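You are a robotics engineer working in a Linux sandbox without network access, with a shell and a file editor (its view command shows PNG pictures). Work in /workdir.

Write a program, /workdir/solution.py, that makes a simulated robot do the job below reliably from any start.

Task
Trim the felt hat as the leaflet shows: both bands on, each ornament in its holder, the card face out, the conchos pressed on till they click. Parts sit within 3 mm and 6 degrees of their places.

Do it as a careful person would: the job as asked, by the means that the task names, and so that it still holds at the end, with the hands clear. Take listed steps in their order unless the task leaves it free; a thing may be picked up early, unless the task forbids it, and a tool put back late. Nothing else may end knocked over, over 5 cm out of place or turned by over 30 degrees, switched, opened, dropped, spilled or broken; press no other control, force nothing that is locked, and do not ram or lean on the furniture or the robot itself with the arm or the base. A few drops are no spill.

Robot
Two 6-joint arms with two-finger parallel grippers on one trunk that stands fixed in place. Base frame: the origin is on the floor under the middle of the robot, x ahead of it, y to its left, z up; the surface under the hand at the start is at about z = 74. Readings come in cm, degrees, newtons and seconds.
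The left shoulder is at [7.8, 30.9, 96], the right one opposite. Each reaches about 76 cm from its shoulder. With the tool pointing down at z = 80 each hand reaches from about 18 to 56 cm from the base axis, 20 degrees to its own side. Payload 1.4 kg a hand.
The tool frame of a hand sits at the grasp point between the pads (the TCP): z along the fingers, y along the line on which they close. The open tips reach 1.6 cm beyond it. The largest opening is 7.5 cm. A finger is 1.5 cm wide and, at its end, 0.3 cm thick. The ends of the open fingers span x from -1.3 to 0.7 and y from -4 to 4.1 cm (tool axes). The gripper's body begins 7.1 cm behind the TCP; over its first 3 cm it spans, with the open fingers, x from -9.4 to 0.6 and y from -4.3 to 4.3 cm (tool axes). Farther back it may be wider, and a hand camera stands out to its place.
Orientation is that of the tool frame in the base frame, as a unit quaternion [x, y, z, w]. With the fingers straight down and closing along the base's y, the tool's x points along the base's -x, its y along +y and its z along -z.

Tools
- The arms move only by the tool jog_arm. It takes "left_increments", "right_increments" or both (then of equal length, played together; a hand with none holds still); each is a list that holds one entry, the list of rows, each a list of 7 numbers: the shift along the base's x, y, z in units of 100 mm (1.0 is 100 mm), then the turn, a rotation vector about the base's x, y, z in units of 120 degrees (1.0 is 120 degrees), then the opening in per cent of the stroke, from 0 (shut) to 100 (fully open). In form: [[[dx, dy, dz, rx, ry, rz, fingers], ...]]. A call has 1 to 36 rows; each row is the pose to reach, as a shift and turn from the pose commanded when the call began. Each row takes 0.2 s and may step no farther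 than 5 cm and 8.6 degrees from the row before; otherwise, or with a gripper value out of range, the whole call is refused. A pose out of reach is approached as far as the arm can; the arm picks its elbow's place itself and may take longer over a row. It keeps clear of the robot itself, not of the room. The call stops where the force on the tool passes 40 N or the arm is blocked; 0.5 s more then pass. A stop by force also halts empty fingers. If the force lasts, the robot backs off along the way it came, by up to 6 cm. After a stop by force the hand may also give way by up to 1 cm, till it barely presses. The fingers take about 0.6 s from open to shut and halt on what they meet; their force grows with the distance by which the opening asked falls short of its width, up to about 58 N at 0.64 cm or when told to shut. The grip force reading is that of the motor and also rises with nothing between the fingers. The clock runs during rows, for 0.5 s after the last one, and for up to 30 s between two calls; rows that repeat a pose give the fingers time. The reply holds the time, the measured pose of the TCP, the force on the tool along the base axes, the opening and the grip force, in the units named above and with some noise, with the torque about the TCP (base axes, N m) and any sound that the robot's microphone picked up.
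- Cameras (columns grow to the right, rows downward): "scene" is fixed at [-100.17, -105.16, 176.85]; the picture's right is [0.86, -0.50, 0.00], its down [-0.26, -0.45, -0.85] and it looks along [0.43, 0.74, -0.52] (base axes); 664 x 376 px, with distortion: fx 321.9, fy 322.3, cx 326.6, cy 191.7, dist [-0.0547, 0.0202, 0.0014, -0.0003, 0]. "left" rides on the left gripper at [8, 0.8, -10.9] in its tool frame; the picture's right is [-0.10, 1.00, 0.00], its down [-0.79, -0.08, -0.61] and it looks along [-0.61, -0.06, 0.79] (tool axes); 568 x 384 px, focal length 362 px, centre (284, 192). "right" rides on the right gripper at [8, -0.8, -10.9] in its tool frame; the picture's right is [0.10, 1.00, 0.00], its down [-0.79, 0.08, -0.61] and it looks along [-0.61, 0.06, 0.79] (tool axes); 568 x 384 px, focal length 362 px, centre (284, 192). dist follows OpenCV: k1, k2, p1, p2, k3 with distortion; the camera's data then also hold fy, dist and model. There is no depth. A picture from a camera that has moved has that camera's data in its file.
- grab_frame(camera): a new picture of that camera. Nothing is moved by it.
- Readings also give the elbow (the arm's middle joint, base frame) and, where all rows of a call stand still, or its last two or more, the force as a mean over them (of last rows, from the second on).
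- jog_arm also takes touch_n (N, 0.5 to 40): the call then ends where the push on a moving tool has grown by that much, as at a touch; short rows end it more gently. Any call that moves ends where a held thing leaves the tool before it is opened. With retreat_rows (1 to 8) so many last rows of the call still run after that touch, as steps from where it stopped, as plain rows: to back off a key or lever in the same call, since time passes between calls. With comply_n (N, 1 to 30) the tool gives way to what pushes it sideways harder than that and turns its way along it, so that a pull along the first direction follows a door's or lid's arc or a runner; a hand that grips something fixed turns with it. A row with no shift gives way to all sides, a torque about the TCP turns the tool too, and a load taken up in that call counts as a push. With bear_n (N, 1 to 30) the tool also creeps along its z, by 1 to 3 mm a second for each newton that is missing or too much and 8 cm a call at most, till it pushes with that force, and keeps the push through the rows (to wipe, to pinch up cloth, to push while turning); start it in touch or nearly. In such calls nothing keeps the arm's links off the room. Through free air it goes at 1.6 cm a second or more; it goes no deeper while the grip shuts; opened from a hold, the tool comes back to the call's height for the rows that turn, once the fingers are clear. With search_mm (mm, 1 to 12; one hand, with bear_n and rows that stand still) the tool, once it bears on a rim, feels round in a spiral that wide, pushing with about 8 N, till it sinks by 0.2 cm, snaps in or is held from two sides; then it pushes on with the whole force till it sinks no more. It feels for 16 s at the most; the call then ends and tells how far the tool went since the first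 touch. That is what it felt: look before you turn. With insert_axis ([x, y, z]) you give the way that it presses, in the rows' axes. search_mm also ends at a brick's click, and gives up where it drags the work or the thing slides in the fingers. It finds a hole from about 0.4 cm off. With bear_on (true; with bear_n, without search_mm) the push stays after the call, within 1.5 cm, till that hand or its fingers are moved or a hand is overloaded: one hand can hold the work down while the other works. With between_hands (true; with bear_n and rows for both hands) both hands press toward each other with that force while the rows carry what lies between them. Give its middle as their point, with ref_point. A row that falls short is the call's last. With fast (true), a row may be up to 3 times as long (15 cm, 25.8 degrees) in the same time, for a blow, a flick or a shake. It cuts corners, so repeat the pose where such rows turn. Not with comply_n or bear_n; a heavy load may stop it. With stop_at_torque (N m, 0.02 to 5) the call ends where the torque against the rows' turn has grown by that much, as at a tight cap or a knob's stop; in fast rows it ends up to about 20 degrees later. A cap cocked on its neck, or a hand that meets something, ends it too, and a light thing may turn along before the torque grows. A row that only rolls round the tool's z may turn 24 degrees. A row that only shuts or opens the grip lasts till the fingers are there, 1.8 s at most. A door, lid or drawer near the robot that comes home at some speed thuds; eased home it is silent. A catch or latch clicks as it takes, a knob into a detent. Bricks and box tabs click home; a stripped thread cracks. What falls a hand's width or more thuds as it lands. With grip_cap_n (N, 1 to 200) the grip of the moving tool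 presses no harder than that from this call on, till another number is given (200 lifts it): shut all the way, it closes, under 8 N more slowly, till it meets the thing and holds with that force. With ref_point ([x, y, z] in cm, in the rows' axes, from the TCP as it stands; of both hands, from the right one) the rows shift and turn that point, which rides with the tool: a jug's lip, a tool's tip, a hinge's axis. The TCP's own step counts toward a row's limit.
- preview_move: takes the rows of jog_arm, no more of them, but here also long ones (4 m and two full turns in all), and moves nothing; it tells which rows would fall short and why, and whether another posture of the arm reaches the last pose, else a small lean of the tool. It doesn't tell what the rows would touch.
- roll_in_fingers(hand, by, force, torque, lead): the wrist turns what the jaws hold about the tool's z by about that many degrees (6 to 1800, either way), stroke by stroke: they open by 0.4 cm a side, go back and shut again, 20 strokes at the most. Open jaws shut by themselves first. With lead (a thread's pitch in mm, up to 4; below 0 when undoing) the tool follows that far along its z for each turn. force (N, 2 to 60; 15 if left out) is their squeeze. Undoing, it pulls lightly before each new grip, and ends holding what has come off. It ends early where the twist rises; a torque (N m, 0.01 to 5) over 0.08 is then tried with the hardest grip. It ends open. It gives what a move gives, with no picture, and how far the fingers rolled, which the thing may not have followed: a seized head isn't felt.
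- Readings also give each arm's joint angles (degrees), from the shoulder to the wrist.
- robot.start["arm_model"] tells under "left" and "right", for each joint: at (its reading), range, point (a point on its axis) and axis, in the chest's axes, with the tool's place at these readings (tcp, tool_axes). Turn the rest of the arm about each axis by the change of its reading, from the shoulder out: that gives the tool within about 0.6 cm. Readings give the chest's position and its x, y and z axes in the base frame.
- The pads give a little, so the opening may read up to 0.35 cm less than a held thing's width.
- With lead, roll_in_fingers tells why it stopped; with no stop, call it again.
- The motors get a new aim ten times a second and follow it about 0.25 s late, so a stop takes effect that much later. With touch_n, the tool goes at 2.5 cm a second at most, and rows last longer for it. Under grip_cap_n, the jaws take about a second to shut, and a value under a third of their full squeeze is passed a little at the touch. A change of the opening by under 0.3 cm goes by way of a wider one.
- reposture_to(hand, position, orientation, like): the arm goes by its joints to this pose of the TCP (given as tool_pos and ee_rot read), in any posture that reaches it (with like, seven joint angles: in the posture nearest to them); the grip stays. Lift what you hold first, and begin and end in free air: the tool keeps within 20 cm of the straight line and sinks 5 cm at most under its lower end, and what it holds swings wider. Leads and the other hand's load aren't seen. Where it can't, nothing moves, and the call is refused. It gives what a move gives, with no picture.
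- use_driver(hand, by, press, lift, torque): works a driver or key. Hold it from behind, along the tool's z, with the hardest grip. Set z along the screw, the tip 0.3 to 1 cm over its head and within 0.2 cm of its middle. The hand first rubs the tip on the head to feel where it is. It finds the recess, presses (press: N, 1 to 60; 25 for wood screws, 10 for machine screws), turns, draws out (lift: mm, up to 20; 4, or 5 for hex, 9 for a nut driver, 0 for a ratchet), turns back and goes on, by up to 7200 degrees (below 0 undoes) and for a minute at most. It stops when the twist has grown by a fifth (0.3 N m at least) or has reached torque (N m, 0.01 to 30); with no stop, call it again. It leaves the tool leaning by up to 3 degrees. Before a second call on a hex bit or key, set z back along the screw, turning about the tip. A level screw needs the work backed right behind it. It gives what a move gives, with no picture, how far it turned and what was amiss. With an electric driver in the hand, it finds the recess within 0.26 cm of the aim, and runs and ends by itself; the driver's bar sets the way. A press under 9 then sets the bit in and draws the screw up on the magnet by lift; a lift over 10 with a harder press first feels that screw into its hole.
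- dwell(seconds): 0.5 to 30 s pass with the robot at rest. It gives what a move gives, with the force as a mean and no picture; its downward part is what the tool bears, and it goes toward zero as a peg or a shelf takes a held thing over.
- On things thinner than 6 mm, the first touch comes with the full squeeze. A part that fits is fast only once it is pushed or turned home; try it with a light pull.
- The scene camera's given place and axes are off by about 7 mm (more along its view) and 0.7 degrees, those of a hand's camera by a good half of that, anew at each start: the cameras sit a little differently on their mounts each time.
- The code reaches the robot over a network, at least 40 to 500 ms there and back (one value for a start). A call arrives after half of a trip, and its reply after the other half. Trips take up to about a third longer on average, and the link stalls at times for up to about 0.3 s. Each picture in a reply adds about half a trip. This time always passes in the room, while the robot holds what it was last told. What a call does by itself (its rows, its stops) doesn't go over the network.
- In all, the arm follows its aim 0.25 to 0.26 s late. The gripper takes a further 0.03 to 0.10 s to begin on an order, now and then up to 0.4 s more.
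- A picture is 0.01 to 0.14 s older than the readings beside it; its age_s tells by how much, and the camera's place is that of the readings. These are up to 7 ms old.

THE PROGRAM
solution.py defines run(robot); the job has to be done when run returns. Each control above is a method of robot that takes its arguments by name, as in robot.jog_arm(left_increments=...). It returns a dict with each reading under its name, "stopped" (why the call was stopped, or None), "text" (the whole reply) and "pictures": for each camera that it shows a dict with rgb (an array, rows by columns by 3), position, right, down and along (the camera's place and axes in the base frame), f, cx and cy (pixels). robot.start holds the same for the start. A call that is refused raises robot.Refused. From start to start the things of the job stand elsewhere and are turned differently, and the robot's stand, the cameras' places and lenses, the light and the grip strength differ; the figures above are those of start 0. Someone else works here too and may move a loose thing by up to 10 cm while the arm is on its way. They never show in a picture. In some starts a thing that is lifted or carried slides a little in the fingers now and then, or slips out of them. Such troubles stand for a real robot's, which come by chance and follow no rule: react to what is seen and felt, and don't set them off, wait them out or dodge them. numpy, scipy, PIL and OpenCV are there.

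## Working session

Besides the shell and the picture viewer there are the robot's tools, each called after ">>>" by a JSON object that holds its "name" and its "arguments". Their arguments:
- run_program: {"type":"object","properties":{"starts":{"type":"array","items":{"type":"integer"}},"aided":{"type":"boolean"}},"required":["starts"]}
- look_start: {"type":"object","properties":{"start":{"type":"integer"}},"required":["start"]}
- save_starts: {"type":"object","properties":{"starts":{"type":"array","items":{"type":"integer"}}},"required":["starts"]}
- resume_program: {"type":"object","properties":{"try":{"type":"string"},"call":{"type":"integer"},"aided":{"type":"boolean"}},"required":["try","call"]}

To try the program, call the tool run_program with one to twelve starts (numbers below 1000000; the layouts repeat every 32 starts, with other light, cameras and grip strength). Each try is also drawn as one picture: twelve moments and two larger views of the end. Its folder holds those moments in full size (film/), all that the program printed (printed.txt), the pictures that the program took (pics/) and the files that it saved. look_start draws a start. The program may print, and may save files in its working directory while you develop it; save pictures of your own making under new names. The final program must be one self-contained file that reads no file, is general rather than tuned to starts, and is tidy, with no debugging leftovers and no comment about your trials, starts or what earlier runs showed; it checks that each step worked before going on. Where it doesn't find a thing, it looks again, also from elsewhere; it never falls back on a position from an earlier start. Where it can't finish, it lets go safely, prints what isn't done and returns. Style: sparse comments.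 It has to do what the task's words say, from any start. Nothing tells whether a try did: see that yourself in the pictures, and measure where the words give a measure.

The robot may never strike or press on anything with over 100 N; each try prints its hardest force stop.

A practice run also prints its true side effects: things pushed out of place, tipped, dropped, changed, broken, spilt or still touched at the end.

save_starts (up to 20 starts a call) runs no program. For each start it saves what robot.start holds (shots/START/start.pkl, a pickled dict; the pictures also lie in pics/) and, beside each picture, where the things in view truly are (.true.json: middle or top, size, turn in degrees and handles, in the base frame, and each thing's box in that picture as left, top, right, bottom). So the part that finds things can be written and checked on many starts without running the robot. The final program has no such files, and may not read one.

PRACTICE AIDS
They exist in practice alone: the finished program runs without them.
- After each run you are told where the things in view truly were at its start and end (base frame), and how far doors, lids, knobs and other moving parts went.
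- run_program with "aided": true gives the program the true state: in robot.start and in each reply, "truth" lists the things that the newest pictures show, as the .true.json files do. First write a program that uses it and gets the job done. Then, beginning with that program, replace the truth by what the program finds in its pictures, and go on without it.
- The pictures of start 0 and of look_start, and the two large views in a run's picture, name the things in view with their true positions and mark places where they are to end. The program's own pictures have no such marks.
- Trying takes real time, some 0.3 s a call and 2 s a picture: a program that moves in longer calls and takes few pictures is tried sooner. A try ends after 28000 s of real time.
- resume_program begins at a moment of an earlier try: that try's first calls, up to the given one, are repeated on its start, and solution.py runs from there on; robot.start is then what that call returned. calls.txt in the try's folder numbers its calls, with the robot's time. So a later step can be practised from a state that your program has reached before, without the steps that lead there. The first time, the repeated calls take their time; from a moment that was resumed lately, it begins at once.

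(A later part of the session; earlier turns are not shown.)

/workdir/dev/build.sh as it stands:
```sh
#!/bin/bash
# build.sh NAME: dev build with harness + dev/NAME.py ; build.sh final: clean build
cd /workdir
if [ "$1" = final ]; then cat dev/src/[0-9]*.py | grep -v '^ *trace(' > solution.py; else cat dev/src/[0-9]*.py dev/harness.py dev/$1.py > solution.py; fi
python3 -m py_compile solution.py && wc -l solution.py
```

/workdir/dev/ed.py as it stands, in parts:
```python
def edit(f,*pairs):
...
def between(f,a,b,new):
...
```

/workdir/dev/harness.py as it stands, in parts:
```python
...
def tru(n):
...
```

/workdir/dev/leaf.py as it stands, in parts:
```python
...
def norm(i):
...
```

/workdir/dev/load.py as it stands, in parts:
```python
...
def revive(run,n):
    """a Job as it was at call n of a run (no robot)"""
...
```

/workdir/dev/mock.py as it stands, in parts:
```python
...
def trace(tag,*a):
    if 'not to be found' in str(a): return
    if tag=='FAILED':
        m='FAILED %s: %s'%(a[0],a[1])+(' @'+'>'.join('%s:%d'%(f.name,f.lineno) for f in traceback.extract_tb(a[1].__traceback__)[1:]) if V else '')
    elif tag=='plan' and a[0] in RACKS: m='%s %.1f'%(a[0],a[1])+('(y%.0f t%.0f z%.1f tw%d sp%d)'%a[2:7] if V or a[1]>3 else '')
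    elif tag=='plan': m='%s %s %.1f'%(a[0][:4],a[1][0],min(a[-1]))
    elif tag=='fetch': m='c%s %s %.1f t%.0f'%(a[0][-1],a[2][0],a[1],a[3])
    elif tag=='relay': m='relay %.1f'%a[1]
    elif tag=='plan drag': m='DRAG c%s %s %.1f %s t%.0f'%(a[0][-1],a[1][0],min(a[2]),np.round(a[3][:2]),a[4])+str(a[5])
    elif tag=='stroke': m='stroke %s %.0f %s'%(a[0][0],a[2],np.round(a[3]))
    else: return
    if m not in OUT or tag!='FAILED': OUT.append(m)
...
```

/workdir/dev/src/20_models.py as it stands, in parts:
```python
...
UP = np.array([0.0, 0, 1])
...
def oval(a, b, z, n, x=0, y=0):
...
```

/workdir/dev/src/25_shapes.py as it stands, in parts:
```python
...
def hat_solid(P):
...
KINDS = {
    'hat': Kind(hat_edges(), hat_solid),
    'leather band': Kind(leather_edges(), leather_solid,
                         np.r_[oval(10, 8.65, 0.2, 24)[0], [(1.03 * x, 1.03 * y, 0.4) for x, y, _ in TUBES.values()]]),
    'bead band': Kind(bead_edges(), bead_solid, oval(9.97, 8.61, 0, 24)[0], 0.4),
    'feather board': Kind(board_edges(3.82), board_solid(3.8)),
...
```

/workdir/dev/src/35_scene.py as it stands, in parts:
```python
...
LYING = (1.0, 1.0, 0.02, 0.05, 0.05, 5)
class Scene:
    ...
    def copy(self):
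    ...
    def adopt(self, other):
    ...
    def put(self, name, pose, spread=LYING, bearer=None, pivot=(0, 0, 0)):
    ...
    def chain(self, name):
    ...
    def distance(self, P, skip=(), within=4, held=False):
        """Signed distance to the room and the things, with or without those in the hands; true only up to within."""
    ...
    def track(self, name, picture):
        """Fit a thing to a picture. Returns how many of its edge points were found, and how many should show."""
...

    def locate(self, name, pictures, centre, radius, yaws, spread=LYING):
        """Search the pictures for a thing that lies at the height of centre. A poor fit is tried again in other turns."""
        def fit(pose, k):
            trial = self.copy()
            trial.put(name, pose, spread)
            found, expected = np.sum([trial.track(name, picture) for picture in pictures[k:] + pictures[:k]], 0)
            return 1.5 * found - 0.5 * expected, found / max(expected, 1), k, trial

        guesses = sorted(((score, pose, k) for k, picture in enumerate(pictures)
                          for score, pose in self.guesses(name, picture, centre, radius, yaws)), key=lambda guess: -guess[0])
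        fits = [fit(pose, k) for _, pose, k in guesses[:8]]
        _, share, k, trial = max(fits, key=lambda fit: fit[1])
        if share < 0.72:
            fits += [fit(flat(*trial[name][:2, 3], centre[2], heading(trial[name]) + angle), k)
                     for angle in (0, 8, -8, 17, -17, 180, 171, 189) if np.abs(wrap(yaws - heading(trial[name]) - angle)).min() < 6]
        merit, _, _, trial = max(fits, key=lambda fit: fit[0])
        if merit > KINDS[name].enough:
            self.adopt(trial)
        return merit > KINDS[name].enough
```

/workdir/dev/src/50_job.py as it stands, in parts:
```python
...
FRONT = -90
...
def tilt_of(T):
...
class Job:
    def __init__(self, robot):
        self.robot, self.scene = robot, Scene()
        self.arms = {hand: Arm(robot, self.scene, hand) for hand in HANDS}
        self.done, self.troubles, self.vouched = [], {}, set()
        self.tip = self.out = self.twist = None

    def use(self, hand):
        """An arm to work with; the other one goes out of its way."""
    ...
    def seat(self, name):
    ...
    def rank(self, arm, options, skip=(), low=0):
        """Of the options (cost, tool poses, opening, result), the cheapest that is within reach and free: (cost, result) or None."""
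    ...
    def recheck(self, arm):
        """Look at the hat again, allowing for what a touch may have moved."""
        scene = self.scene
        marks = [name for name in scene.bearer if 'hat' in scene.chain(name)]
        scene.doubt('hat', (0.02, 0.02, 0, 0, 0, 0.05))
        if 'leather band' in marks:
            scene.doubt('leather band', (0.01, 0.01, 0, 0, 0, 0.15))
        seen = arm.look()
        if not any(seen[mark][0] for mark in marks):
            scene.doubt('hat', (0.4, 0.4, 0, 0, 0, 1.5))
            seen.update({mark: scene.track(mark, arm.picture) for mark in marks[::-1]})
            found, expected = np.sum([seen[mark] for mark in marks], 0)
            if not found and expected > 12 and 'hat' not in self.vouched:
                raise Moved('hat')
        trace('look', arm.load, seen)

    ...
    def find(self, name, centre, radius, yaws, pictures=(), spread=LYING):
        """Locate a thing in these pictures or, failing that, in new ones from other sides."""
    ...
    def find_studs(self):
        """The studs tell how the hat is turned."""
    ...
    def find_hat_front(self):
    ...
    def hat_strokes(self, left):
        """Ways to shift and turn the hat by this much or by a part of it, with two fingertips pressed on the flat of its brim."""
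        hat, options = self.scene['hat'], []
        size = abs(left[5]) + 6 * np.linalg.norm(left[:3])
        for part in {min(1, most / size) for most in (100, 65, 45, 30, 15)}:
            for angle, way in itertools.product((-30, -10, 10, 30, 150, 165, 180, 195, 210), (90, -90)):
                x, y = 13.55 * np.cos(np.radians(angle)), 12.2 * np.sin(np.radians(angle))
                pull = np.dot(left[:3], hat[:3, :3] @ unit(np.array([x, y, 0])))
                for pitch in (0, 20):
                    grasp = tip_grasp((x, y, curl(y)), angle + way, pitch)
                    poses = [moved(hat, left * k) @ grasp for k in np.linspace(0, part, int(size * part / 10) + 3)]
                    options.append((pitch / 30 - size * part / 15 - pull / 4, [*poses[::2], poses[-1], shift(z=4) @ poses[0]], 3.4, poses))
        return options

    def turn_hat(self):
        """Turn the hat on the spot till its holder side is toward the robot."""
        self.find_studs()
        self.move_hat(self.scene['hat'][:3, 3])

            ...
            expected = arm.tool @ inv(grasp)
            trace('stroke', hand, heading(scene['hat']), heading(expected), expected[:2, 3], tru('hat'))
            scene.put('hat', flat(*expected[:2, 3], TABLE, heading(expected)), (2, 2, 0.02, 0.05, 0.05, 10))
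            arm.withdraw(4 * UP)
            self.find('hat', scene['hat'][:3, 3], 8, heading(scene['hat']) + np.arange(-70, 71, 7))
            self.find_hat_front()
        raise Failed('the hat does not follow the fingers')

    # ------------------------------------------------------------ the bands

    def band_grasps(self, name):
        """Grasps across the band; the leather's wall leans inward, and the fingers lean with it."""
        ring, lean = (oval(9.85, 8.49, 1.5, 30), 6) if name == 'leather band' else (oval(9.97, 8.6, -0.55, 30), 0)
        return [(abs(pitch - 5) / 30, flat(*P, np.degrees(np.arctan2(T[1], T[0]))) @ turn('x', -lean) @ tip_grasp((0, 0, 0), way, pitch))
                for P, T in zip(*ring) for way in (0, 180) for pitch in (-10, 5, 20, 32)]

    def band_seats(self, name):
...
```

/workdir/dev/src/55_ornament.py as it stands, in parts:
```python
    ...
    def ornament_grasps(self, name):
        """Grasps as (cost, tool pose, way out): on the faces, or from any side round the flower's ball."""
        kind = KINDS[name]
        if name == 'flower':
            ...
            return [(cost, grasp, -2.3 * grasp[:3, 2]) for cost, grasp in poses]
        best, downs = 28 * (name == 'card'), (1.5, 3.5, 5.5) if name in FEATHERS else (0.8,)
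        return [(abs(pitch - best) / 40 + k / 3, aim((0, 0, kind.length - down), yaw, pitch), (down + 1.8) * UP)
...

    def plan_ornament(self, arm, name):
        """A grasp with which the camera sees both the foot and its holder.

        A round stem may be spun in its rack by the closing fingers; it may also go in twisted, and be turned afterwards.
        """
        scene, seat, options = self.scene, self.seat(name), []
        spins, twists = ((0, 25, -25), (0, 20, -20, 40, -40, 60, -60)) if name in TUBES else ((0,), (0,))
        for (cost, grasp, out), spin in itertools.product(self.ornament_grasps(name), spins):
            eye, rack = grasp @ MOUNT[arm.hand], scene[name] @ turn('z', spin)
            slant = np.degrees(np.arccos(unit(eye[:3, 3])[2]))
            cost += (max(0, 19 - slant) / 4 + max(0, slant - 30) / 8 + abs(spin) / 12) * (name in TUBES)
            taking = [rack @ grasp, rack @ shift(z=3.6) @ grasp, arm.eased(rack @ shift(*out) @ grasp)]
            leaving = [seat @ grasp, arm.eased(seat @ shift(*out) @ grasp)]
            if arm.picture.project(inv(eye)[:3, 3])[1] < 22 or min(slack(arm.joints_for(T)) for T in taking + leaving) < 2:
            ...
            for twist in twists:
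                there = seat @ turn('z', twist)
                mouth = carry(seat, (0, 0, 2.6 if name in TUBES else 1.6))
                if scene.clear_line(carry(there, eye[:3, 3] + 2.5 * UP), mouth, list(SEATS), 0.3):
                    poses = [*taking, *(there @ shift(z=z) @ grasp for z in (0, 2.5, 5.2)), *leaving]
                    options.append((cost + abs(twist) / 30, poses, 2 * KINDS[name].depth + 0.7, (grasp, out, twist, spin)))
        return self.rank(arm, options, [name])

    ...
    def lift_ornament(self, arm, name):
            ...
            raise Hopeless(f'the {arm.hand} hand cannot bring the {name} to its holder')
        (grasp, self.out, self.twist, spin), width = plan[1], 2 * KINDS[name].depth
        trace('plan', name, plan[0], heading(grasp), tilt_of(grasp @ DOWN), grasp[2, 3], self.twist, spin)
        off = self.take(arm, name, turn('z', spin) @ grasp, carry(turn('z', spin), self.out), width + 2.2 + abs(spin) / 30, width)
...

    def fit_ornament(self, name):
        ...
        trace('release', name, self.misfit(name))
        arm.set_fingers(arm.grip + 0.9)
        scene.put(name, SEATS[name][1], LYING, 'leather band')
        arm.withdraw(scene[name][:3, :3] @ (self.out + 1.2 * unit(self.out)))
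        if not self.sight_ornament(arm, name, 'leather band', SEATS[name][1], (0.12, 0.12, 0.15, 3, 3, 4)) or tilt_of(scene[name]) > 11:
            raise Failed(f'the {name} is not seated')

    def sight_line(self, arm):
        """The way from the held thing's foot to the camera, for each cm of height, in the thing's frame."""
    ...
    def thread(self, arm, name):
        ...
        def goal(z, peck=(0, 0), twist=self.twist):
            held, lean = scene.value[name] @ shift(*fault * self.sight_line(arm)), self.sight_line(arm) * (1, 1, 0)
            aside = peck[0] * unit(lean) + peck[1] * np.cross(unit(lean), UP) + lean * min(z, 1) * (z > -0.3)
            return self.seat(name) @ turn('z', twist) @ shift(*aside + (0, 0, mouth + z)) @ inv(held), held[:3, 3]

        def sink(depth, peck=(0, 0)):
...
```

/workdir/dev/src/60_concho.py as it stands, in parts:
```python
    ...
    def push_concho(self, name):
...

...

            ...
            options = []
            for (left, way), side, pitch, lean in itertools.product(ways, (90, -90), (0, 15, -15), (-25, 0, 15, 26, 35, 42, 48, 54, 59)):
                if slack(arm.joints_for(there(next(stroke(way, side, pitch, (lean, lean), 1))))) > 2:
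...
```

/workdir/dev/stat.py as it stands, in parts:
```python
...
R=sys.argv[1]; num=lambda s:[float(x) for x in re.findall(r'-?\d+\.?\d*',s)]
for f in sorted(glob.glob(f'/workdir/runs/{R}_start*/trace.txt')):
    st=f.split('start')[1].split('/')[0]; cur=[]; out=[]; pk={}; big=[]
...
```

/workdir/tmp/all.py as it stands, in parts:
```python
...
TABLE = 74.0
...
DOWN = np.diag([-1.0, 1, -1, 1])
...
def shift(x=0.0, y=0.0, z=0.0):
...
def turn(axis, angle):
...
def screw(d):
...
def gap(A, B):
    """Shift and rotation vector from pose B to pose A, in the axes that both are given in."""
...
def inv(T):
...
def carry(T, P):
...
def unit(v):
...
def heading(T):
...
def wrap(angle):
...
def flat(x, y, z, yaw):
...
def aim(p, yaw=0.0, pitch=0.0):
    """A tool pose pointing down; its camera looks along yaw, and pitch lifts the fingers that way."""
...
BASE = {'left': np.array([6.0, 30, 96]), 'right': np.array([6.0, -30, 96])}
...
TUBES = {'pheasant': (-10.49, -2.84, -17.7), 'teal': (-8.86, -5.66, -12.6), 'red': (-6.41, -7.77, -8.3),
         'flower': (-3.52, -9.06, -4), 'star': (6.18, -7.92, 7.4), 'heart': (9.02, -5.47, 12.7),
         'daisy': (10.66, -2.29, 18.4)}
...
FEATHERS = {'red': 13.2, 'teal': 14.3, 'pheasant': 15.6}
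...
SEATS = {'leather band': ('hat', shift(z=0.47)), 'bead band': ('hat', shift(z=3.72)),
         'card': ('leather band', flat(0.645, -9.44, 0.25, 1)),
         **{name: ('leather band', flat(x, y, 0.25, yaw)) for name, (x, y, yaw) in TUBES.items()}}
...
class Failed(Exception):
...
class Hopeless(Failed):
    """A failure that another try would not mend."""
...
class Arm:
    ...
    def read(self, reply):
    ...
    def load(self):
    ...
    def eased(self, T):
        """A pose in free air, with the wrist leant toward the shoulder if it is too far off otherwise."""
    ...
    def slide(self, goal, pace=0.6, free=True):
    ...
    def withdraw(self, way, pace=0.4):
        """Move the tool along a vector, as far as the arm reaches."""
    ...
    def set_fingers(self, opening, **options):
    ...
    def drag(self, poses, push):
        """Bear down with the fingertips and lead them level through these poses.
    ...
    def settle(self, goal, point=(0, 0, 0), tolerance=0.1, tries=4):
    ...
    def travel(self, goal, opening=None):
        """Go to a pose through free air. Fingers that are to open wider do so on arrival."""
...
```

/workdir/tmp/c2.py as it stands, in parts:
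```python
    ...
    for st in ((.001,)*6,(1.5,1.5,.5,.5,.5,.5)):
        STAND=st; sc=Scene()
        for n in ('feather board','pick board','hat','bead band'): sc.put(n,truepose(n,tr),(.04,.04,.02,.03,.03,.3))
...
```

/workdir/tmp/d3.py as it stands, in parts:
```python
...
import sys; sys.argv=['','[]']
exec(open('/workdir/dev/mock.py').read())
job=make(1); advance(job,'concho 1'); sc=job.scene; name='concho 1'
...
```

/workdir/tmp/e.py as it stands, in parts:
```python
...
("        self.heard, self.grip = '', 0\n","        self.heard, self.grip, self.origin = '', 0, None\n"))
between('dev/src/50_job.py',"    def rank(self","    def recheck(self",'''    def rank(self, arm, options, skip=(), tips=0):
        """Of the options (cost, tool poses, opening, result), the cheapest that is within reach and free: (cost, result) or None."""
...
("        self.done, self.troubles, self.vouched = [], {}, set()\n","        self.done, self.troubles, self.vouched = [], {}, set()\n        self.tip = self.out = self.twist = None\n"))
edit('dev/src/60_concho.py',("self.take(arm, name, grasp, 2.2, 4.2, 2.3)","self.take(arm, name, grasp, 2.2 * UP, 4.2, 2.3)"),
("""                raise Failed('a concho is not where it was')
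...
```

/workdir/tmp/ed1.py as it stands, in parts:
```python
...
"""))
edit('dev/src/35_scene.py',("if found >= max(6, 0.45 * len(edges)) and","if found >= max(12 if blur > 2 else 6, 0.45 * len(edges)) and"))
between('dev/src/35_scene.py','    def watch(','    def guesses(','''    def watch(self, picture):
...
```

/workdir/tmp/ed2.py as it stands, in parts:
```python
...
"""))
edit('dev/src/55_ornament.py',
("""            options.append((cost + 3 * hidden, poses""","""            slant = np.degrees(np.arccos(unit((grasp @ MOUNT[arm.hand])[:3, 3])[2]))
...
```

```bash
cd /workdir; python3 - <<'E'
import sys; sys.path.insert(0,'dev')
from ed import *
between('dev/src/35_scene.py',"    def locate(",None,'''    def locate(self, name, pictures, centre, radius, yaws, spread=LYING):
        """Search the pictures for a thing that lies at the height of centre. After a poor fit, every turn is tried."""
        def fit(pose, k, count=None):
            trial = self.copy()
            trial.put(name, pose, spread)
            found, expected = np.sum([trial.track(name, picture) for picture in (pictures[k:] + pictures[:k])[:count]], 0)
            return 1.5 * found - 0.5 * expected, found > 0.7 * expected, trial

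        guesses = sorted(((score, pose, k) for k, picture in enumerate(pictures)
                          for score, pose in self.guesses(name, picture, centre, radius, yaws)), key=lambda guess: -guess[0])
        fits = [fit(pose, k) for _, pose, k in guesses[:8]]
        if not any(good and merit > KINDS[name].enough for merit, good, _ in fits):
            _, pose, k = guesses[0]
            turned = sorted((flat(*pose[:3, 3], yaw) for yaw in yaws), key=lambda T: -fit(T, k, 1)[0])
            fits += [fit(T, k) for T in turned[:3]]
        merit, _, trial = max(fits, key=lambda fit: fit[0])
        if merit > KINDS[name].enough:
            self.adopt(trial)
        return merit > KINDS[name].enough
''')
between('dev/src/50_job.py',"    def turn_hat(self):","    # ------------------------------------------------------------ the bands",'''    def hat_pushes(self, left):
        """Ways to shift the hat by this much or by a part of it, with the front edges of the parted fingers against its crown."""
        hat, options = self.scene['hat'], []
        for part, off, pitch, z in itertools.product((1, 0.6), (0, 20, -20), (0, 6, -8), (5.2, 6.5)):
            way = part * carry(turn('z', off), left[:3]) * np.cos(np.radians(off))
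            grasp = aim(hat[:3, 3] + (z + 1.2) * UP, np.degrees(np.arctan2(-way[1], -way[0])), pitch)
            backs = np.arange(12, 6, -0.1)
            tips = carry(grasp, [(0.7, -2.5, 1.2), (0.7, 2.5, 1.2)]) - backs[:, None, None] * unit(way)
            touch = shift(*-backs[np.argmax(hat_solid(carry(inv(hat), tips)).min(1) < 0)] * unit(way)) @ grasp
            poses = [shift(*k * way - 0.8 * (1 - k) * unit(way)) @ touch for k in np.linspace(0, 1, 6)]
            if self.scene.distance(carry(shift(*way) @ hat, BRIM), self.hat_parts()).min() > 0:
                options.append((abs(off) / 20 - 3 * part - 3, [shift(z=7) @ poses[0], poses[0], poses[-1]], 5, (False, 5, 7, poses)))
        return options

    def hat_parts(self):
        return [name for name in self.scene.bearer if 'hat' in self.scene.chain(name)]

    def turn_hat(self):
        """Turn the hat on the spot till its holder side is toward the robot."""
        self.find_studs()
        self.move_hat(self.scene['hat'][:3, 3], 9, 2.9)

    def draw_hat_in(self):
        """Bring the hat to a near free place if the left hand would have to stretch for the holders."""
        scene, hat = self.scene, self.scene['hat']
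        shifts = np.array([(x, y, 0) for x in range(-10, 1) for y in range(9)])
        free = scene.distance(carry(hat, BRIM) + shifts[:, None], self.hat_parts()).min(1) > 0.3
        stretch = np.linalg.norm((self.seat('red')[:3, 3] + shifts - BASE['left'])[:, :2], axis=1)
        best = np.argmin(np.maximum(stretch, 49) + 0.4 * np.linalg.norm(shifts, axis=1) + 99 * (~free & shifts.any(1)))
        self.move_hat(hat[:3, 3] + shifts[best], 30, 2.5)

    def move_hat(self, spot, askew, astray):
        scene = self.scene
        for _ in range(6):
            left = gap(flat(*spot, FRONT), scene['hat'])
            left[3:] *= abs(left[5]) > askew
            if not left[5] and np.linalg.norm(left[:3]) < astray:
                return
            options = self.hat_strokes(left) + ([] if left[5] else self.hat_pushes(left))
            plans = [(*plan, hand) for hand, arm in self.arms.items() if (plan := self.rank(arm, options, ['hat'], 0.5))]
            if not plans:
                raise Hopeless('no hand can move the hat')
            _, (pressing, opening, above, poses), hand = min(plans, key=lambda plan: plan[0])
            arm, planned = self.use(hand), scene['hat']
            arm.travel(shift(z=above) @ poses[0], opening)
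            self.recheck(arm)
            poses = [shift(*(scene['hat'] - planned)[:3, 3]) @ T for T in poses]
            grasp = inv(scene['hat']) @ poses[0]
            arm.slide(shift(z=1) @ poses[0])
            arm.settle(shift(z=0.8 * pressing) @ poses[0], tolerance=0.2)
            if pressing:
                arm.drag(poses, 7)
            else:
                arm.slide(poses[-1], 0.3, False)
                arm.withdraw(unit((poses[0] - poses[-1])[:3, 3]))
            expected = arm.tool @ inv(grasp)
            trace('stroke', hand, heading(scene['hat']), heading(expected), expected[:2, 3], pressing, tru('hat'))
            scene.put('hat', flat(*expected[:2, 3], TABLE, heading(expected)), (2, 2, 0.02, 0.05, 0.05, 10))
            arm.withdraw(above * UP)
            self.find('hat', scene['hat'][:3, 3], 8, heading(scene['hat']) + np.arange(-70, 71, 7))
            self.find_hat_front()
        if abs(wrap(heading(scene['hat']) - FRONT)) > askew + 10:
            raise Failed('the hat does not follow the fingers')

''')
edit('dev/src/50_job.py',("3.4, poses))","3.4, (True, 3.4, 4, poses)))"),
("        marks = [name for name in scene.bearer if 'hat' in scene.chain(name)]\n","        marks = self.hat_parts()\n"),
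("LOOSE = ","BRIM = oval(16.4, 15, 0.7, 40)[0]\nLOOSE = "))
edit('dev/src/60_concho.py',("(90, -90), (0, 15, -15), (-25","(90, -90), (0, 15, -15, 28, -28), (-25"))
E
sed -n 1,58p dev/src/25_shapes.py; sed -n 1,71p dev/src/37_tip.py; grep -n "^TUBES" -A4 dev/src/20_models.py
```

```text
# ---------------------------------------------------------------- solids, as signed distances

def box(P, low, high):
    d = np.maximum(np.subtract(low, P), P - high)
    return np.linalg.norm(np.maximum(d, 0), axis=-1) + np.minimum(d.max(-1), 0)


def off_oval(P, a, b):
    x, y = P[..., 0] + 1e-6, P[..., 1]
    r = np.hypot(x / a, y / b)
    return (r - 1) * r / np.hypot(x / a ** 2, y / b ** 2)


def slab(side, P, low, high):
    up = np.maximum(low - P[..., 2], P[..., 2] - high)
    return np.hypot(np.maximum(side, 0), np.maximum(up, 0)) + np.minimum(np.maximum(side, up), 0)


def hat_solid(P):
    taper = np.interp(P[..., 2], (0.5, 9, 10, 10.7, 11.2), (0, 0.9, 1.05, 1.4, 2))
    return np.minimum(slab(off_oval(P, 16.1, 14.7), P, 0, curl(P[..., 1])), slab(off_oval(P, 9.7, 8.35) + taper, P, 0, 11.2))


def board_solid(top):
    return lambda P: np.minimum(box(P, (-12.5, -15, 0), (12.5, 15, 0.85)), box(P, (-11.7, 10.55, 0), (11.7, 13, top)))


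def pick_board_solid(P):
    Q = np.abs(P - (0, -4.5, 0))
    blocks = np.minimum(box(Q, (7.6, -1, 0), (11.7, 0.55, 1.7)), box(Q, (-1, 6.2, 0), (0.55, 10.3, 1.7)))
    return np.minimum(board_solid(3.0)(P), blocks)


def leather_solid(P):
    tubes = np.min([np.hypot(P[..., 0] - x, P[..., 1] - y) for x, y, _ in TUBES.values()], 0) - 0.55
    wall = np.abs(off_oval(P, 10.01, 8.65) + 0.105 * np.clip(P[..., 2], 0, 3)) - 0.19
    return np.minimum(slab(np.minimum(wall, tubes), P, 0, 2.8), box(P, (-1.67, -9.78, 0.2), (2.87, -8.6, 2.3)))


def bead_solid(P):
    return np.hypot(off_oval(P, 9.97, 8.61), P[..., 2]) - 0.4


def ornament_solid(neck, width, depth, length):
    return lambda P: np.minimum(box(P, (-width, -depth, neck), (width, depth, length)),
                                slab(np.hypot(P[..., 0], P[..., 1]) - 0.08, P, 0, neck))


def concho_solid(P):
    return slab(np.hypot(P[..., 0], P[..., 1]) - 1.2, P, 0, 0.8)


def leaflet_solid(P):
    lean = (np.abs(P[..., 1]) - 9.7) * 0.94 + P[..., 2] * 0.34
    return np.maximum(np.maximum(lean, np.abs(P[..., 0]) - 21), P[..., 2] - 26.5)




class Tip:
    """Where the end of a held stem shows in the hand's pictures: a belief over a grid of pixels laid along the stem."""

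    GRID = np.stack(np.mgrid[-26:40.1:0.5, -16:16.1:0.5], 2)

    def __init__(self, scene, name, picture, *held):
        self.scene, self.name, self.held = scene, name, held
        scene.put(name, *held)
        eye, kind = scene.eye(name, picture.hand), KINDS[name]
        edges = scene.in_view(name, picture, eye)
        top = edges[edges[:, 18] == STEM, 2].max(initial=1)
        Q = carry(inv(eye), np.outer((0, top, kind.neck), UP))
        end, last, neck = picture.project(Q)
        way = unit(neck - end)
        self.half, self.length = STEM * picture.focal / Q[0, 2], max(np.linalg.norm(last - end), 6)
        self.pixels = (end + self.GRID @ (way, (way[1], -way[0]))).astype(np.float32)
        J = self.jacobian(picture)[1] @ scene.seen_motion(name, picture.hand)
        distance = ((self.pixels - end) @ np.linalg.inv(J @ scene.cov @ J.T + 2 * np.eye(2)) * (self.pixels - end)).sum(2)
        self.static, self.belief, self.pixel = 0, np.exp(-distance / 2), end
        self.slipped = np.exp(-distance / 18) * (self.GRID[..., 0] < max(self.length - 6, 4))
        self.update(picture)
        elsewhere = np.linalg.norm(self.pixels - self.pixel, axis=2) > 5
        self.static = elsewhere * np.maximum(cv2.dilate(self.score(picture), np.ones((5, 5))) - 0.5, 0)

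    def jacobian(self, picture):
        u, _, J = sight(edge((0, 0, 0), UP, 'ground', 'ground'), self.scene.eye(self.name, picture.hand), picture)
        return u[0], J[0]

    def score(self, picture):
        """How much each pixel looks like the round end of two parallel edges."""
        patch = np.log(cv2.remap(picture.rgb, self.pixels, None, cv2.INTER_CUBIC, borderMode=cv2.BORDER_REPLICATE).clip(0) + 25)
        along, across = np.gradient(patch, 0.5, axis=(0, 1))
        half = self.half

        def at(M, s, t):
            return cv2.warpAffine(M, np.array([[1.0, 0, -2 * t], [0, 1, -2 * s]]), M.shape[::-1], borderMode=cv2.BORDER_REPLICATE)

        def ridge(angle):
            c, s = np.cos(angle), np.sin(angle)
            n, t = np.linalg.norm(c * across + s * along, axis=2), np.linalg.norm(c * along - s * across, axis=2)
            crest = np.minimum(n / (np.maximum(at(n, s, c), at(n, -s, -c)) + 1e-4), 1)
            return np.tanh(n / 0.04) * (crest * n / (n + t + 0.01)) ** 2

        sides = (at(ridge(0), 0, half) + at(ridge(0), 0, -half)) / 2
        body = np.mean([at(sides, s, 0) for s in np.arange(half, min(self.length, 16))], 0)
        beyond = np.mean([at(sides, s, 0) for s in range(-4, 1)], 0)
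        cap = np.mean([at(ridge(a), 1.15 * half * (1 - np.sin(a)), -half * np.cos(a) * (0.55 + 0.45 * abs(np.cos(a))))
                       for a in np.radians(range(30, 151, 20))], 0)
        step = np.tanh(np.linalg.norm(cv2.blur(along, (int(2 * half) | 1, 1)), axis=2) / 0.12)
        cut = np.max([at(step, s, 0) for s in np.arange(half + 1, max(min(self.length - 1.5, 12), half + 2))], 0)
        score = body - 0.6 * beyond + 1.2 * cap - 0.5 * cut
        if self.name in FEATHERS:
            vane = np.exp(-np.square(hue(np.exp(patch) - 25) - hue(np.array(COLOUR[self.name]))).sum(2) / 0.3)
            score += 0.5 * np.mean([at(vane, self.length + s, 0) - at(vane, self.length - s, 0) for s in range(2, 6)], 0)
        return score

    def update(self, picture):
        """Weigh a picture, and turn the held thing in the scene so that its stem ends at the likeliest pixel."""
        scene, hand = self.scene, picture.hand
        if not scene.clear_line(scene.camera(hand)[:3, 3], scene[self.name][:3, 3], margin=-0.02):
            return
        belief = cv2.GaussianBlur(self.belief, (0, 0), 1)
        self.belief = (belief / belief.sum() + 0.01 * self.slipped / self.slipped.sum()) * np.exp(8 * (self.score(picture) - self.static))
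        self.pixel = self.pixels.reshape(-1, 2)[self.belief.argmax()]
        scene.put(self.name, *self.held)
        (u, J), A = self.jacobian(picture), scene.seen_motion(self.name, hand)
        gain = A @ scene.cov @ A.T @ J.T
        move = gain @ np.linalg.solve(J @ gain + 0.1 * np.eye(2), self.pixel - u)
        scene.value[self.name] = scene.value[self.name] @ screw(move)
13:TUBES = {'pheasant': (-10.49, -2.84, -17.7), 'teal': (-8.86, -5.66, -12.6), 'red': (-6.41, -7.77, -8.3),
14-         'flower': (-3.52, -9.06, -4), 'star': (6.18, -7.92, 7.4), 'heart': (9.02, -5.47, 12.7),
15-         'daisy': (10.66, -2.29, 18.4)}
16-STUDS = np.array([(12.92, -4.44), (13.83, 0), (12.92, 4.44)])
17-
```

```bash
cd /workdir; python3 - <<'E'
import sys; sys.path.insert(0,'dev')
from ed import *
edit('dev/src/55_ornament.py',
("(1.5, 3.5, 5.5) if","(1.5, 3.5, 5.5, 6.6) if"),
("""        A round stem may be spun in its rack by the closing fingers; it may also go in twisted, and be turned afterwards.
""","""        A round stem may be spun in its rack by the closing fingers; it may also go in twisted, and be turned afterwards.
        A feather may lean outward, to leave the inner finger more room.
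"""),
("""        for (cost, grasp, out), spin in itertools.product(self.ornament_grasps(name), spins):
""","""        tangent = np.cross(UP, unit(-inv(SEATS[name][1])[:3, 3] * (1, 1, 0)))
        leans = [screw(np.r_[0, 0, 0, angle * tangent]) for angle in ((0, 4) if name in FEATHERS else (0,))]
        for (cost, grasp, out), spin, lean in itertools.product(self.ornament_grasps(name), spins, leans):
"""),
("+ abs(spin) / 12) * (name in TUBES)","+ abs(spin) / 12 + tilt_of(lean) / 5) * (name in TUBES)"),
("leaving = [seat @ grasp, arm.eased(seat @ shift(*out) @ grasp)]","leaving = [seat @ lean @ grasp, arm.eased(seat @ lean @ shift(*out) @ grasp)]"),
("there = seat @ turn('z', twist)\n","there = seat @ lean @ turn('z', twist)\n"),
("(grasp, out, twist, spin)))","(grasp, out, twist, lean, spin)))"),
("(grasp, self.out, self.twist, spin), width","(grasp, self.out, self.twist, self.lean, spin), width"),
("grasp[2, 3], self.twist, spin)","grasp[2, 3], self.twist, spin, tilt_of(self.lean))"),
("""            held, lean = scene.value[name] @ shift(*fault * self.sight_line(arm)), self.sight_line(arm) * (1, 1, 0)
            aside = peck[0] * unit(lean) + peck[1] * np.cross(unit(lean), UP) + lean * min(z, 1) * (z > -0.3)
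            return self.seat(name) @ turn('z', twist) @ shift(*aside + (0, 0, mouth + z)) @ inv(held), held[:3, 3]
""","""            held, stance = scene.value[name] @ shift(*fault * self.sight_line(arm)), self.lean @ turn('z', twist)
            slope = carry(stance, self.sight_line(arm)) * (1, 1, 0)
            aside = peck[0] * unit(slope) + peck[1] * np.cross(unit(slope), UP) + slope * min(z, 1) * (z > -0.3)
            return self.seat(name) @ shift(*aside + (0, 0, mouth + z)) @ stance @ inv(held), held[:3, 3]
"""),
("""        arm.set_fingers(arm.grip + 0.9)
        scene.put(name, SEATS[name][1], LYING, 'leather band')
        arm.withdraw(scene[name][:3, :3] @ (self.out + 1.2 * unit(self.out)))
""","""        arm.set_fingers(arm.grip + 0.9)
        scene.put(name, SEATS[name][1] @ self.lean, LYING, 'leather band')
        arm.withdraw(scene[name][:3, :3] @ (self.out + 1.2 * unit(self.out)))
"""))
edit('dev/src/50_job.py',("self.tip = self.out = self.twist = None","self.tip = self.out = self.twist = self.lean = None"))
edit('dev/mock.py',("sp%d)'%a[2:7]","sp%d l%.0f)'%a[2:8]"),("np.round(a[3]))\n","np.round(a[3]))+('press' if a[4] else 'push')\n"))
E
cat > tmp/e2.py <<'E'
exec(open('/workdir/dev/load.py').read())
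job,S,L=revive('032_start148',877); sc=job.scene; arm=job.arms['left']; name='teal'
t=time.time(); c,(g,out,tw,lean,spin)=job.plan_ornament(arm,name); print(c,g[2,3],tilt_of(g@DOWN),tw,tilt_of(lean),spin,time.time()-t)
E
export OMP_NUM_THREADS=1; (timeout 300 python3 tmp/e2.py; sed -i 's/STAND=st; //' tmp/c6.py; timeout 200 python3 tmp/c6.py 032_start134;  timeout 300 python3 dev/mock.py "[9]" ) > tmp/o1 2>&1 & timeout 550 python3 dev/mock.py "[20,24]" v > tmp/o2 2>&1; wait; cat tmp/o1 tmp/o2
```

```text
11.38069677246093 7.700000000000001 29.999999999999993 0 3.999999999999585 25 2.2504005432128906
032_start134 [26.0, 30.2, 76.2] 94.0 4
   (1.0, 1.0, 0.4, 2.2, 2.2, 5) (array([25.45, 29.14, 74.75]), np.float64(94.3), np.float64(3.6), [(178, 207), (150, 177), (164, 200), (198, 242)])
9 clock 863 cpu 142 | leat r 1.4, bead r 0.8, card 3.7(y-0 t15 z5.2 tw0 sp0 l0), c1 l 0.0 t0, relay 0.9, c2 l 0.0 t0, relay 0.0, DRAG c3 r 8.1 [ 2. -2.] t42(90, -15, (42, 18.900000000000002)), c3 r 1.8 t20, star 0.4, heart 0.0, daisy 0.1, flower 0.0, red 0.1, teal 0.1, pheasant 0.2
20 clock 908 cpu 47 | stroke r -90 [ 43. -21.]press, leat r 0.1, bead r 0.8, card 4.0(y-0 t10 z5.2 tw0 sp0 l0), c1 l 0.1 t0, relay 0.8, c2 r 3.1 t38, relay 1.0, c3 r 0.0 t0, star 7.7(y180 t30 z7.0 tw0 sp25 l0), heart 3.6(y180 t15 z6.6 tw0 sp0 l0), daisy 7.2(y180 t20 z6.9 tw20 sp25 l0), stroke r -90 [ 41. -17.]push, flower 2.2(y-90 t16 z10.5 tw-20 sp0 l0), red 1.6(y180 t15 z11.7 tw0 sp0 l0), teal 7.3(y180 t25 z8.8 tw0 sp25 l0), pheasant 2.5(y-0 t5 z10.1 tw0 sp0 l0)
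24 clock 667 cpu 36 | leat r 0.0, bead r 0.8, card 3.8(y-0 t10 z5.2 tw0 sp0 l0), star 5.9(y180 t30 z7.0 tw0 sp0 l0), heart 0.7(y180 t5 z6.6 tw0 sp0 l0), daisy 4.3(y180 t15 z6.9 tw20 sp0 l0), stroke r -93 [ 44. -15.]push, flower 0.4(y-150 t16 z10.5 tw0 sp0 l0), red 0.9(y180 t15 z11.7 tw0 sp0 l0), teal 2.9(y-0 t5 z10.8 tw0 sp0 l0), pheasant 1.6(y-0 t0 z9.0 tw0 sp0 l0)
```

```bash
cd /workdir; cat dev/stat.py; python3 dev/stat.py 032; grep "peck\|dip\|square" runs/032_start1{28,45,48}/trace.txt | cut -c10-150 | sed 's/trace.txt//' | head -70
```

```text
import re,sys,glob
R=sys.argv[1]; num=lambda s:[float(x) for x in re.findall(r'-?\d+\.?\d*',s)]
for f in sorted(glob.glob(f'/workdir/runs/{R}_start*/trace.txt')):
    st=f.split('start')[1].split('/')[0]; cur=[]; out=[]; pk={}; big=[]
    for l in open(f):
        m=re.match(r'\[(\d+) (\d+)s\] (\w+) (.*)',l)
        if not m: continue
        n,t,tag,rest=m.groups()
        if tag=='press':
            v=num(rest)
            if v[0]>0.1: cur.append('%.2f/%.2f'%((v[1]**2+v[2]**2)**.5,v[3]))
            if 'snap' in rest: out.append('%s t%d f%.0f'%(' '.join(cur),v[-1],v[6])); cur=[]
        if tag=='FAILED' and cur: out.append('FAIL %d'%len(cur)); cur=[]
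        if tag in('peck','dip'): pk[rest.split()[0]]=pk.get(rest.split()[0],0)+1
        if tag=='refit':
            v=num(rest.split('(',1)[1])
            if max(map(abs,v[2:5]))>0.25 or max(map(abs,v[5:8]))>3: big.append('%s:%s %s'%(n,rest[:8],v[:8]))
    if out or pk:
        print(st,'|',' ; '.join(out),'|',' '.join('%s%d'%(k[:2],v) for k,v in pk.items()))
        if len(sys.argv)>2:
            for b in big[:8]: print('      ',b)
128 | 0.09/0.33 t2 f4 ; 0.07/0.14 t1 f0 ; 0.33/0.58 0.01/0.28 t1 f2 | ca1 st1 he1 da1 fl1 re2 te5 ph1
145 | 0.02/0.06 t0 f2 ; 0.39/0.47 0.04/0.14 t1 f5 ; 0.04/0.35 t1 f3 | ca1 st1 he2 da1 fl1 re1 te1 ph1
148 | 0.16/0.39 0.06/0.14 t0 f1 ; 0.09/0.18 t1 f4 ; 0.27/0.38 0.27/0.46 0.18/0.45 0.04/0.12 t1 f0 | ca1 st1 he2 da1 fl1 re1 ph2
start128/:[266 581s] dip card [[ 0.65  0.01 -0.59]
start128/:[276 589s] square 2.99 1.21 ((38.70 -18.40 75.90) -81.00 0 (74.50 77.30)) ((39.30 -18.30 79.60) -83.00 0 (74.00 85.20))
start128/:[648 1091s] peck star (0 0) 0 [-0.12 -0.14 -0.95] | [ 5.9  -7.89  5.6 ] 7.00 2 76.20
start128/:[689 1156s] peck heart (0 0) 0 [ 0.06  0.07 -1.12] | [ 8.86 -5.47  5.4 ] 12.00 1 76.20
start128/:[728 1223s] peck daisy (0 0) 0 [-0.01  0.04 -0.95] | [10.45 -2.21  5.8 ] 38.00 0 76.40
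start128/:[779 1314s] peck flower (0 0) 0 [-0.07 -0.04 -1.28] | [-3.7  -9.08  6.7 ] -5.00 1 75.70
start128/:[822 1382s] peck red (0 0) 0 [0.45 0.25 0.15] | [-6.19 -7.57  9.2 ] -8.00 2 77.10
start128/:[831 1391s] peck red (0 0) -0.09 [-0.02 -0.08 -1.01] | [-6.6  -7.61  8.1 ] -9.00 0 76.00
start128/:[873 1467s] peck teal (0 0) 0 [ 0.15  0.   -0.08] | [-9.12 -5.59  9.8 ] -13.00 1 77.20
start128/:[884 1480s] peck teal (0 0) 0.05 [0.03 0.04 0.05] | [-9.2  -5.47  9.8 ] -12.00 2 77.10
start128/:[896 1493s] peck teal (0.15 0) 0.02 [ 0.2   0.35 -0.03] | [-8.97 -5.31  9.9 ] -13.00 2 77.20
start128/:[904 1503s] peck teal (-0.10 0) 0.03 [ 0.4   0.31 -0.09] | [-8.66 -5.25  9.9 ] -13.00 2 77.20
start128/:[919 1524s] peck teal (0 0) 0.09 [-0.01 -0.1  -1.12] | [-9.  -5.5  8.6] -13.00 0 76.00
start128/:[964 1630s] peck pheasant (0 0) 0 [-0.02  0.05 -1.14] | [-10.57  -2.62   9.2 ] -18.00 1 75.90
start145/:[128 355s] dip card [[ 0.71  0.   -0.71]
start145/:[431 865s] peck star (0 0) 0 [ 0.03 -0.04 -1.28] | [ 5.87 -7.95  5.5 ] 7.00 3 76.00
start145/:[470 934s] peck heart (0 0) 0 [-0.11  0.37 -0.15] | [ 8.6  -5.15  6.4 ] 13.00 0 77.20
start145/:[480 948s] peck heart (0 0) 0.09 [-0.    0.13 -1.22] | [ 8.81 -5.4   5.2 ] 12.00 1 76.00
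start145/:[518 1022s] peck daisy (0 0) 0 [ 0.02 -0.11 -1.26] | [10.5  -2.25  5.4 ] 19.00 2 76.00
start145/:[559 1111s] peck flower (0 0) 0 [-0.06 -0.11 -1.15] | [-3.7  -9.05  7.  ] -4.00 0 75.90
start145/:[597 1189s] peck red (0 0) 0 [-0.03  0.   -0.91] | [-6.5  -7.55  8.3 ] -8.00 0 76.20
start145/:[637 1264s] peck teal (0 0) 0 [-0.02  0.04 -1.33] | [-8.8  -5.35  8.5 ] -13.00 1 75.90
start145/:[673 1339s] peck pheasant (0 0) 0 [ 0.09 -0.08 -1.22] | [-10.5   -2.65   9.2 ] -17.00 2 75.90
start148/:[182 441s] dip card [[ 0.62  0.16 -0.62]
start148/:[483 953s] peck star (0 0) 0 [-0.09  0.16 -0.86] | [ 5.82 -7.77  5.2 ] 6.00 6 75.70
start148/:[526 1043s] peck heart (0 0) 0 [-0.06 -0.52 -0.47] | [ 8.89 -5.88  6.1 ] 13.00 4 76.90
start148/:[535 1056s] peck heart (0 0) 0.28 [-0.04 -0.13 -0.89] | [ 9.08 -5.4   5.4 ] 13.00 4 76.20
start148/:[583 1168s] peck daisy (0 0) 0 [ 0.05 -0.07 -0.94] | [10.54 -2.31  5.8 ] 38.00 0 76.40
start148/:[825 1813s] peck flower (0 0) 0 [ 0.16  0.04 -1.04] | [-3.71 -9.01  7.  ] -5.00 2 75.90
start148/:[865 1893s] peck red (0 0) 0 [-0.06 -0.04 -0.93] | [-6.59 -7.7   8.2 ] -9.00 1 76.10
start148/:[911 1987s] peck pheasant (0 0) 0 [0.34 0.26 0.01] | [-10.38  -2.58  10.5 ] -17.00 2 77.20
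start148/:[922 2000s] peck pheasant (0 0) -0.01 [-0.07 -0.09 -1.48] | [-10.68  -2.55   9.  ] -18.00 1 75.70
```

```bash
cd /workdir; dev/build.sh full; grep -h "CALL" runs/0{28,29,31,32}_*/trace.txt | sed 's/^\[[^]]*\]//; s/[-0-9.]\+/#/g' | sort | uniq -c | sort -rn | head; grep -l "slipped" runs/*/trace.txt; python3 dev/stat.py 028 v | cut -c1-150 | head -50
```

```text
2215 solution.py
2 | 0.06/0.14 t2 f5 ; 0.07/0.14 t3 f2 ; 0.14/0.29 t1 f3 | ca1 st1 he1 da1 fl1 re1 te2 ph1
       45:leather  [40.0, 38.0, -0.77, -0.03, -0.1, 0.65, 0.78, 4.61]
       81:bead ban [18.75, 15.0, -0.62, -0.06, -0.16, -0.59, 1.27, 2.95]
       177:concho 1 [27.5, 29.0, 0.08, -0.0, -0.31, -0.48, -0.86, -0.0]
       282:concho 2 [0.0, 23.0, -0.03, 0.06, -0.12, -2.27, -3.1, 0.0]
3 | 0.17/0.08 t1 f4 ; 0.25/0.37 0.09/0.10 t4 f6 ; 0.20/0.31 0.11/0.14 t3 f5 | ca1 st1 he1 da1 fl2 re1 te1 ph1
       43:leather  [21.25, 15.0, -0.48, -0.01, -0.32, -1.71, 2.02, 4.2]
       83:bead ban [18.75, 18.0, -0.51, -0.0, -0.09, -0.43, 0.67, 2.54]
       247:concho 2 [0.0, 18.0, -0.16, 0.02, -0.2, 0.89, -4.68, -0.54]
32 | 0.14/0.39 0.28/0.44 0.02/0.40 0.11/0.41 t2 f20 ; 0.10/0.29 t1 f1 ; 0.38/0.58 0.08/0.28 t2 f3 | ca1 st1 he1 da1 fl2 re3 te1 ph4
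       333:leather  [17.5, 13.0, -0.56, 0.25, -0.47, -2.26, -1.62, 2.67]
       335:leather  [0.0, 12.0, -0.65, -0.29, 0.47, 2.47, 1.38, 4.56]
       372:bead ban [16.25, 0.0, -0.53, -0.01, -0.09, -0.57, 1.25, 3.1]
       585:concho 2 [0.0, 21.0, 0.02, 0.02, -0.36, -0.05, -1.93, -0.0]
       673:concho 3 [20.0, 23.0, 0.05, -0.0, -0.28, 0.91, -2.27, -0.01]
38 | FAIL 8 ; FAIL 8 ; FAIL 8 ; FAIL 4 | ca1
       90:bead ban [20.0, 17.0, -0.52, -0.05, -0.07, -0.31, 1.07, 2.89]
       205:concho 1 [17.5, 18.0, -0.2, 0.03, -0.15, 2.53, -8.68, -2.03]
       519:concho 1 [0.0, 20.0, -0.03, -0.02, 0.0, -1.17, 5.02, 1.06]
41 | 0.09/0.24 t2 f11 ; 0.03/0.18 t1 f4 | ca1 st1 he1 da1 fl3 re1 te2 ph1
       45:leather  [15.0, 12.0, -0.53, 0.04, -0.0, 0.32, -1.3, 2.29]
       82:bead ban [18.75, 14.0, -0.64, -0.01, -0.18, -1.02, 1.06, 3.45]
44 | 0.15/0.44 t1 f10 ; 0.19/0.67 0.12/0.32 t2 f2 ; 0.61/0.75 0.38/0.61 0.29/0.18 t1 f2 | ca1 st1 he1 da1 fl2 re1 te1 ph1
       50:leather  [41.25, 36.0, -0.51, -0.09, 0.19, -0.87, -1.03, -3.47]
       83:bead ban [0.0, 14.0, -0.4, -0.06, -0.1, -0.47, 1.19, 2.56]
       187:concho 1 [27.5, 29.0, -0.17, -0.02, -0.28, 0.83, -1.62, 0.02]
       315:concho 2 [0.0, 30.0, 0.08, 0.0, -0.31, 0.35, -1.83, -0.01]
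49 | 0.05/0.24 t1 f4 ; 0.16/0.54 0.06/0.18 t2 f2 ; 0.15/0.67 0.06/0.63 t1 f10 | ca1 st2 he1 da1 fl1 re3 te1 ph1
       43:leather  [48.75, 38.0, -0.74, 0.01, 0.13, -0.92, 0.1, -4.57]
       79:bead ban [21.25, 14.0, -0.44, -0.03, -0.03, -0.42, 1.04, 2.61]
       350:concho 3 [22.5, 23.0, 0.01, 0.02, -0.28, -0.54, -1.28, -0.01]
57 | 0.05/0.62 0.16/0.63 0.13/0.68 0.07/0.28 t2 f5 ; 0.26/0.64 0.11/0.36 t2 f4 | ca6 st1 he2 da11
       48:leather  [45.0, 38.0, -0.67, 0.02, -0.16, 0.13, 0.4, 3.46]
       81:bead ban [21.25, 13.0, -0.37, -0.02, -0.04, -0.18, 0.81, 2.01]
```

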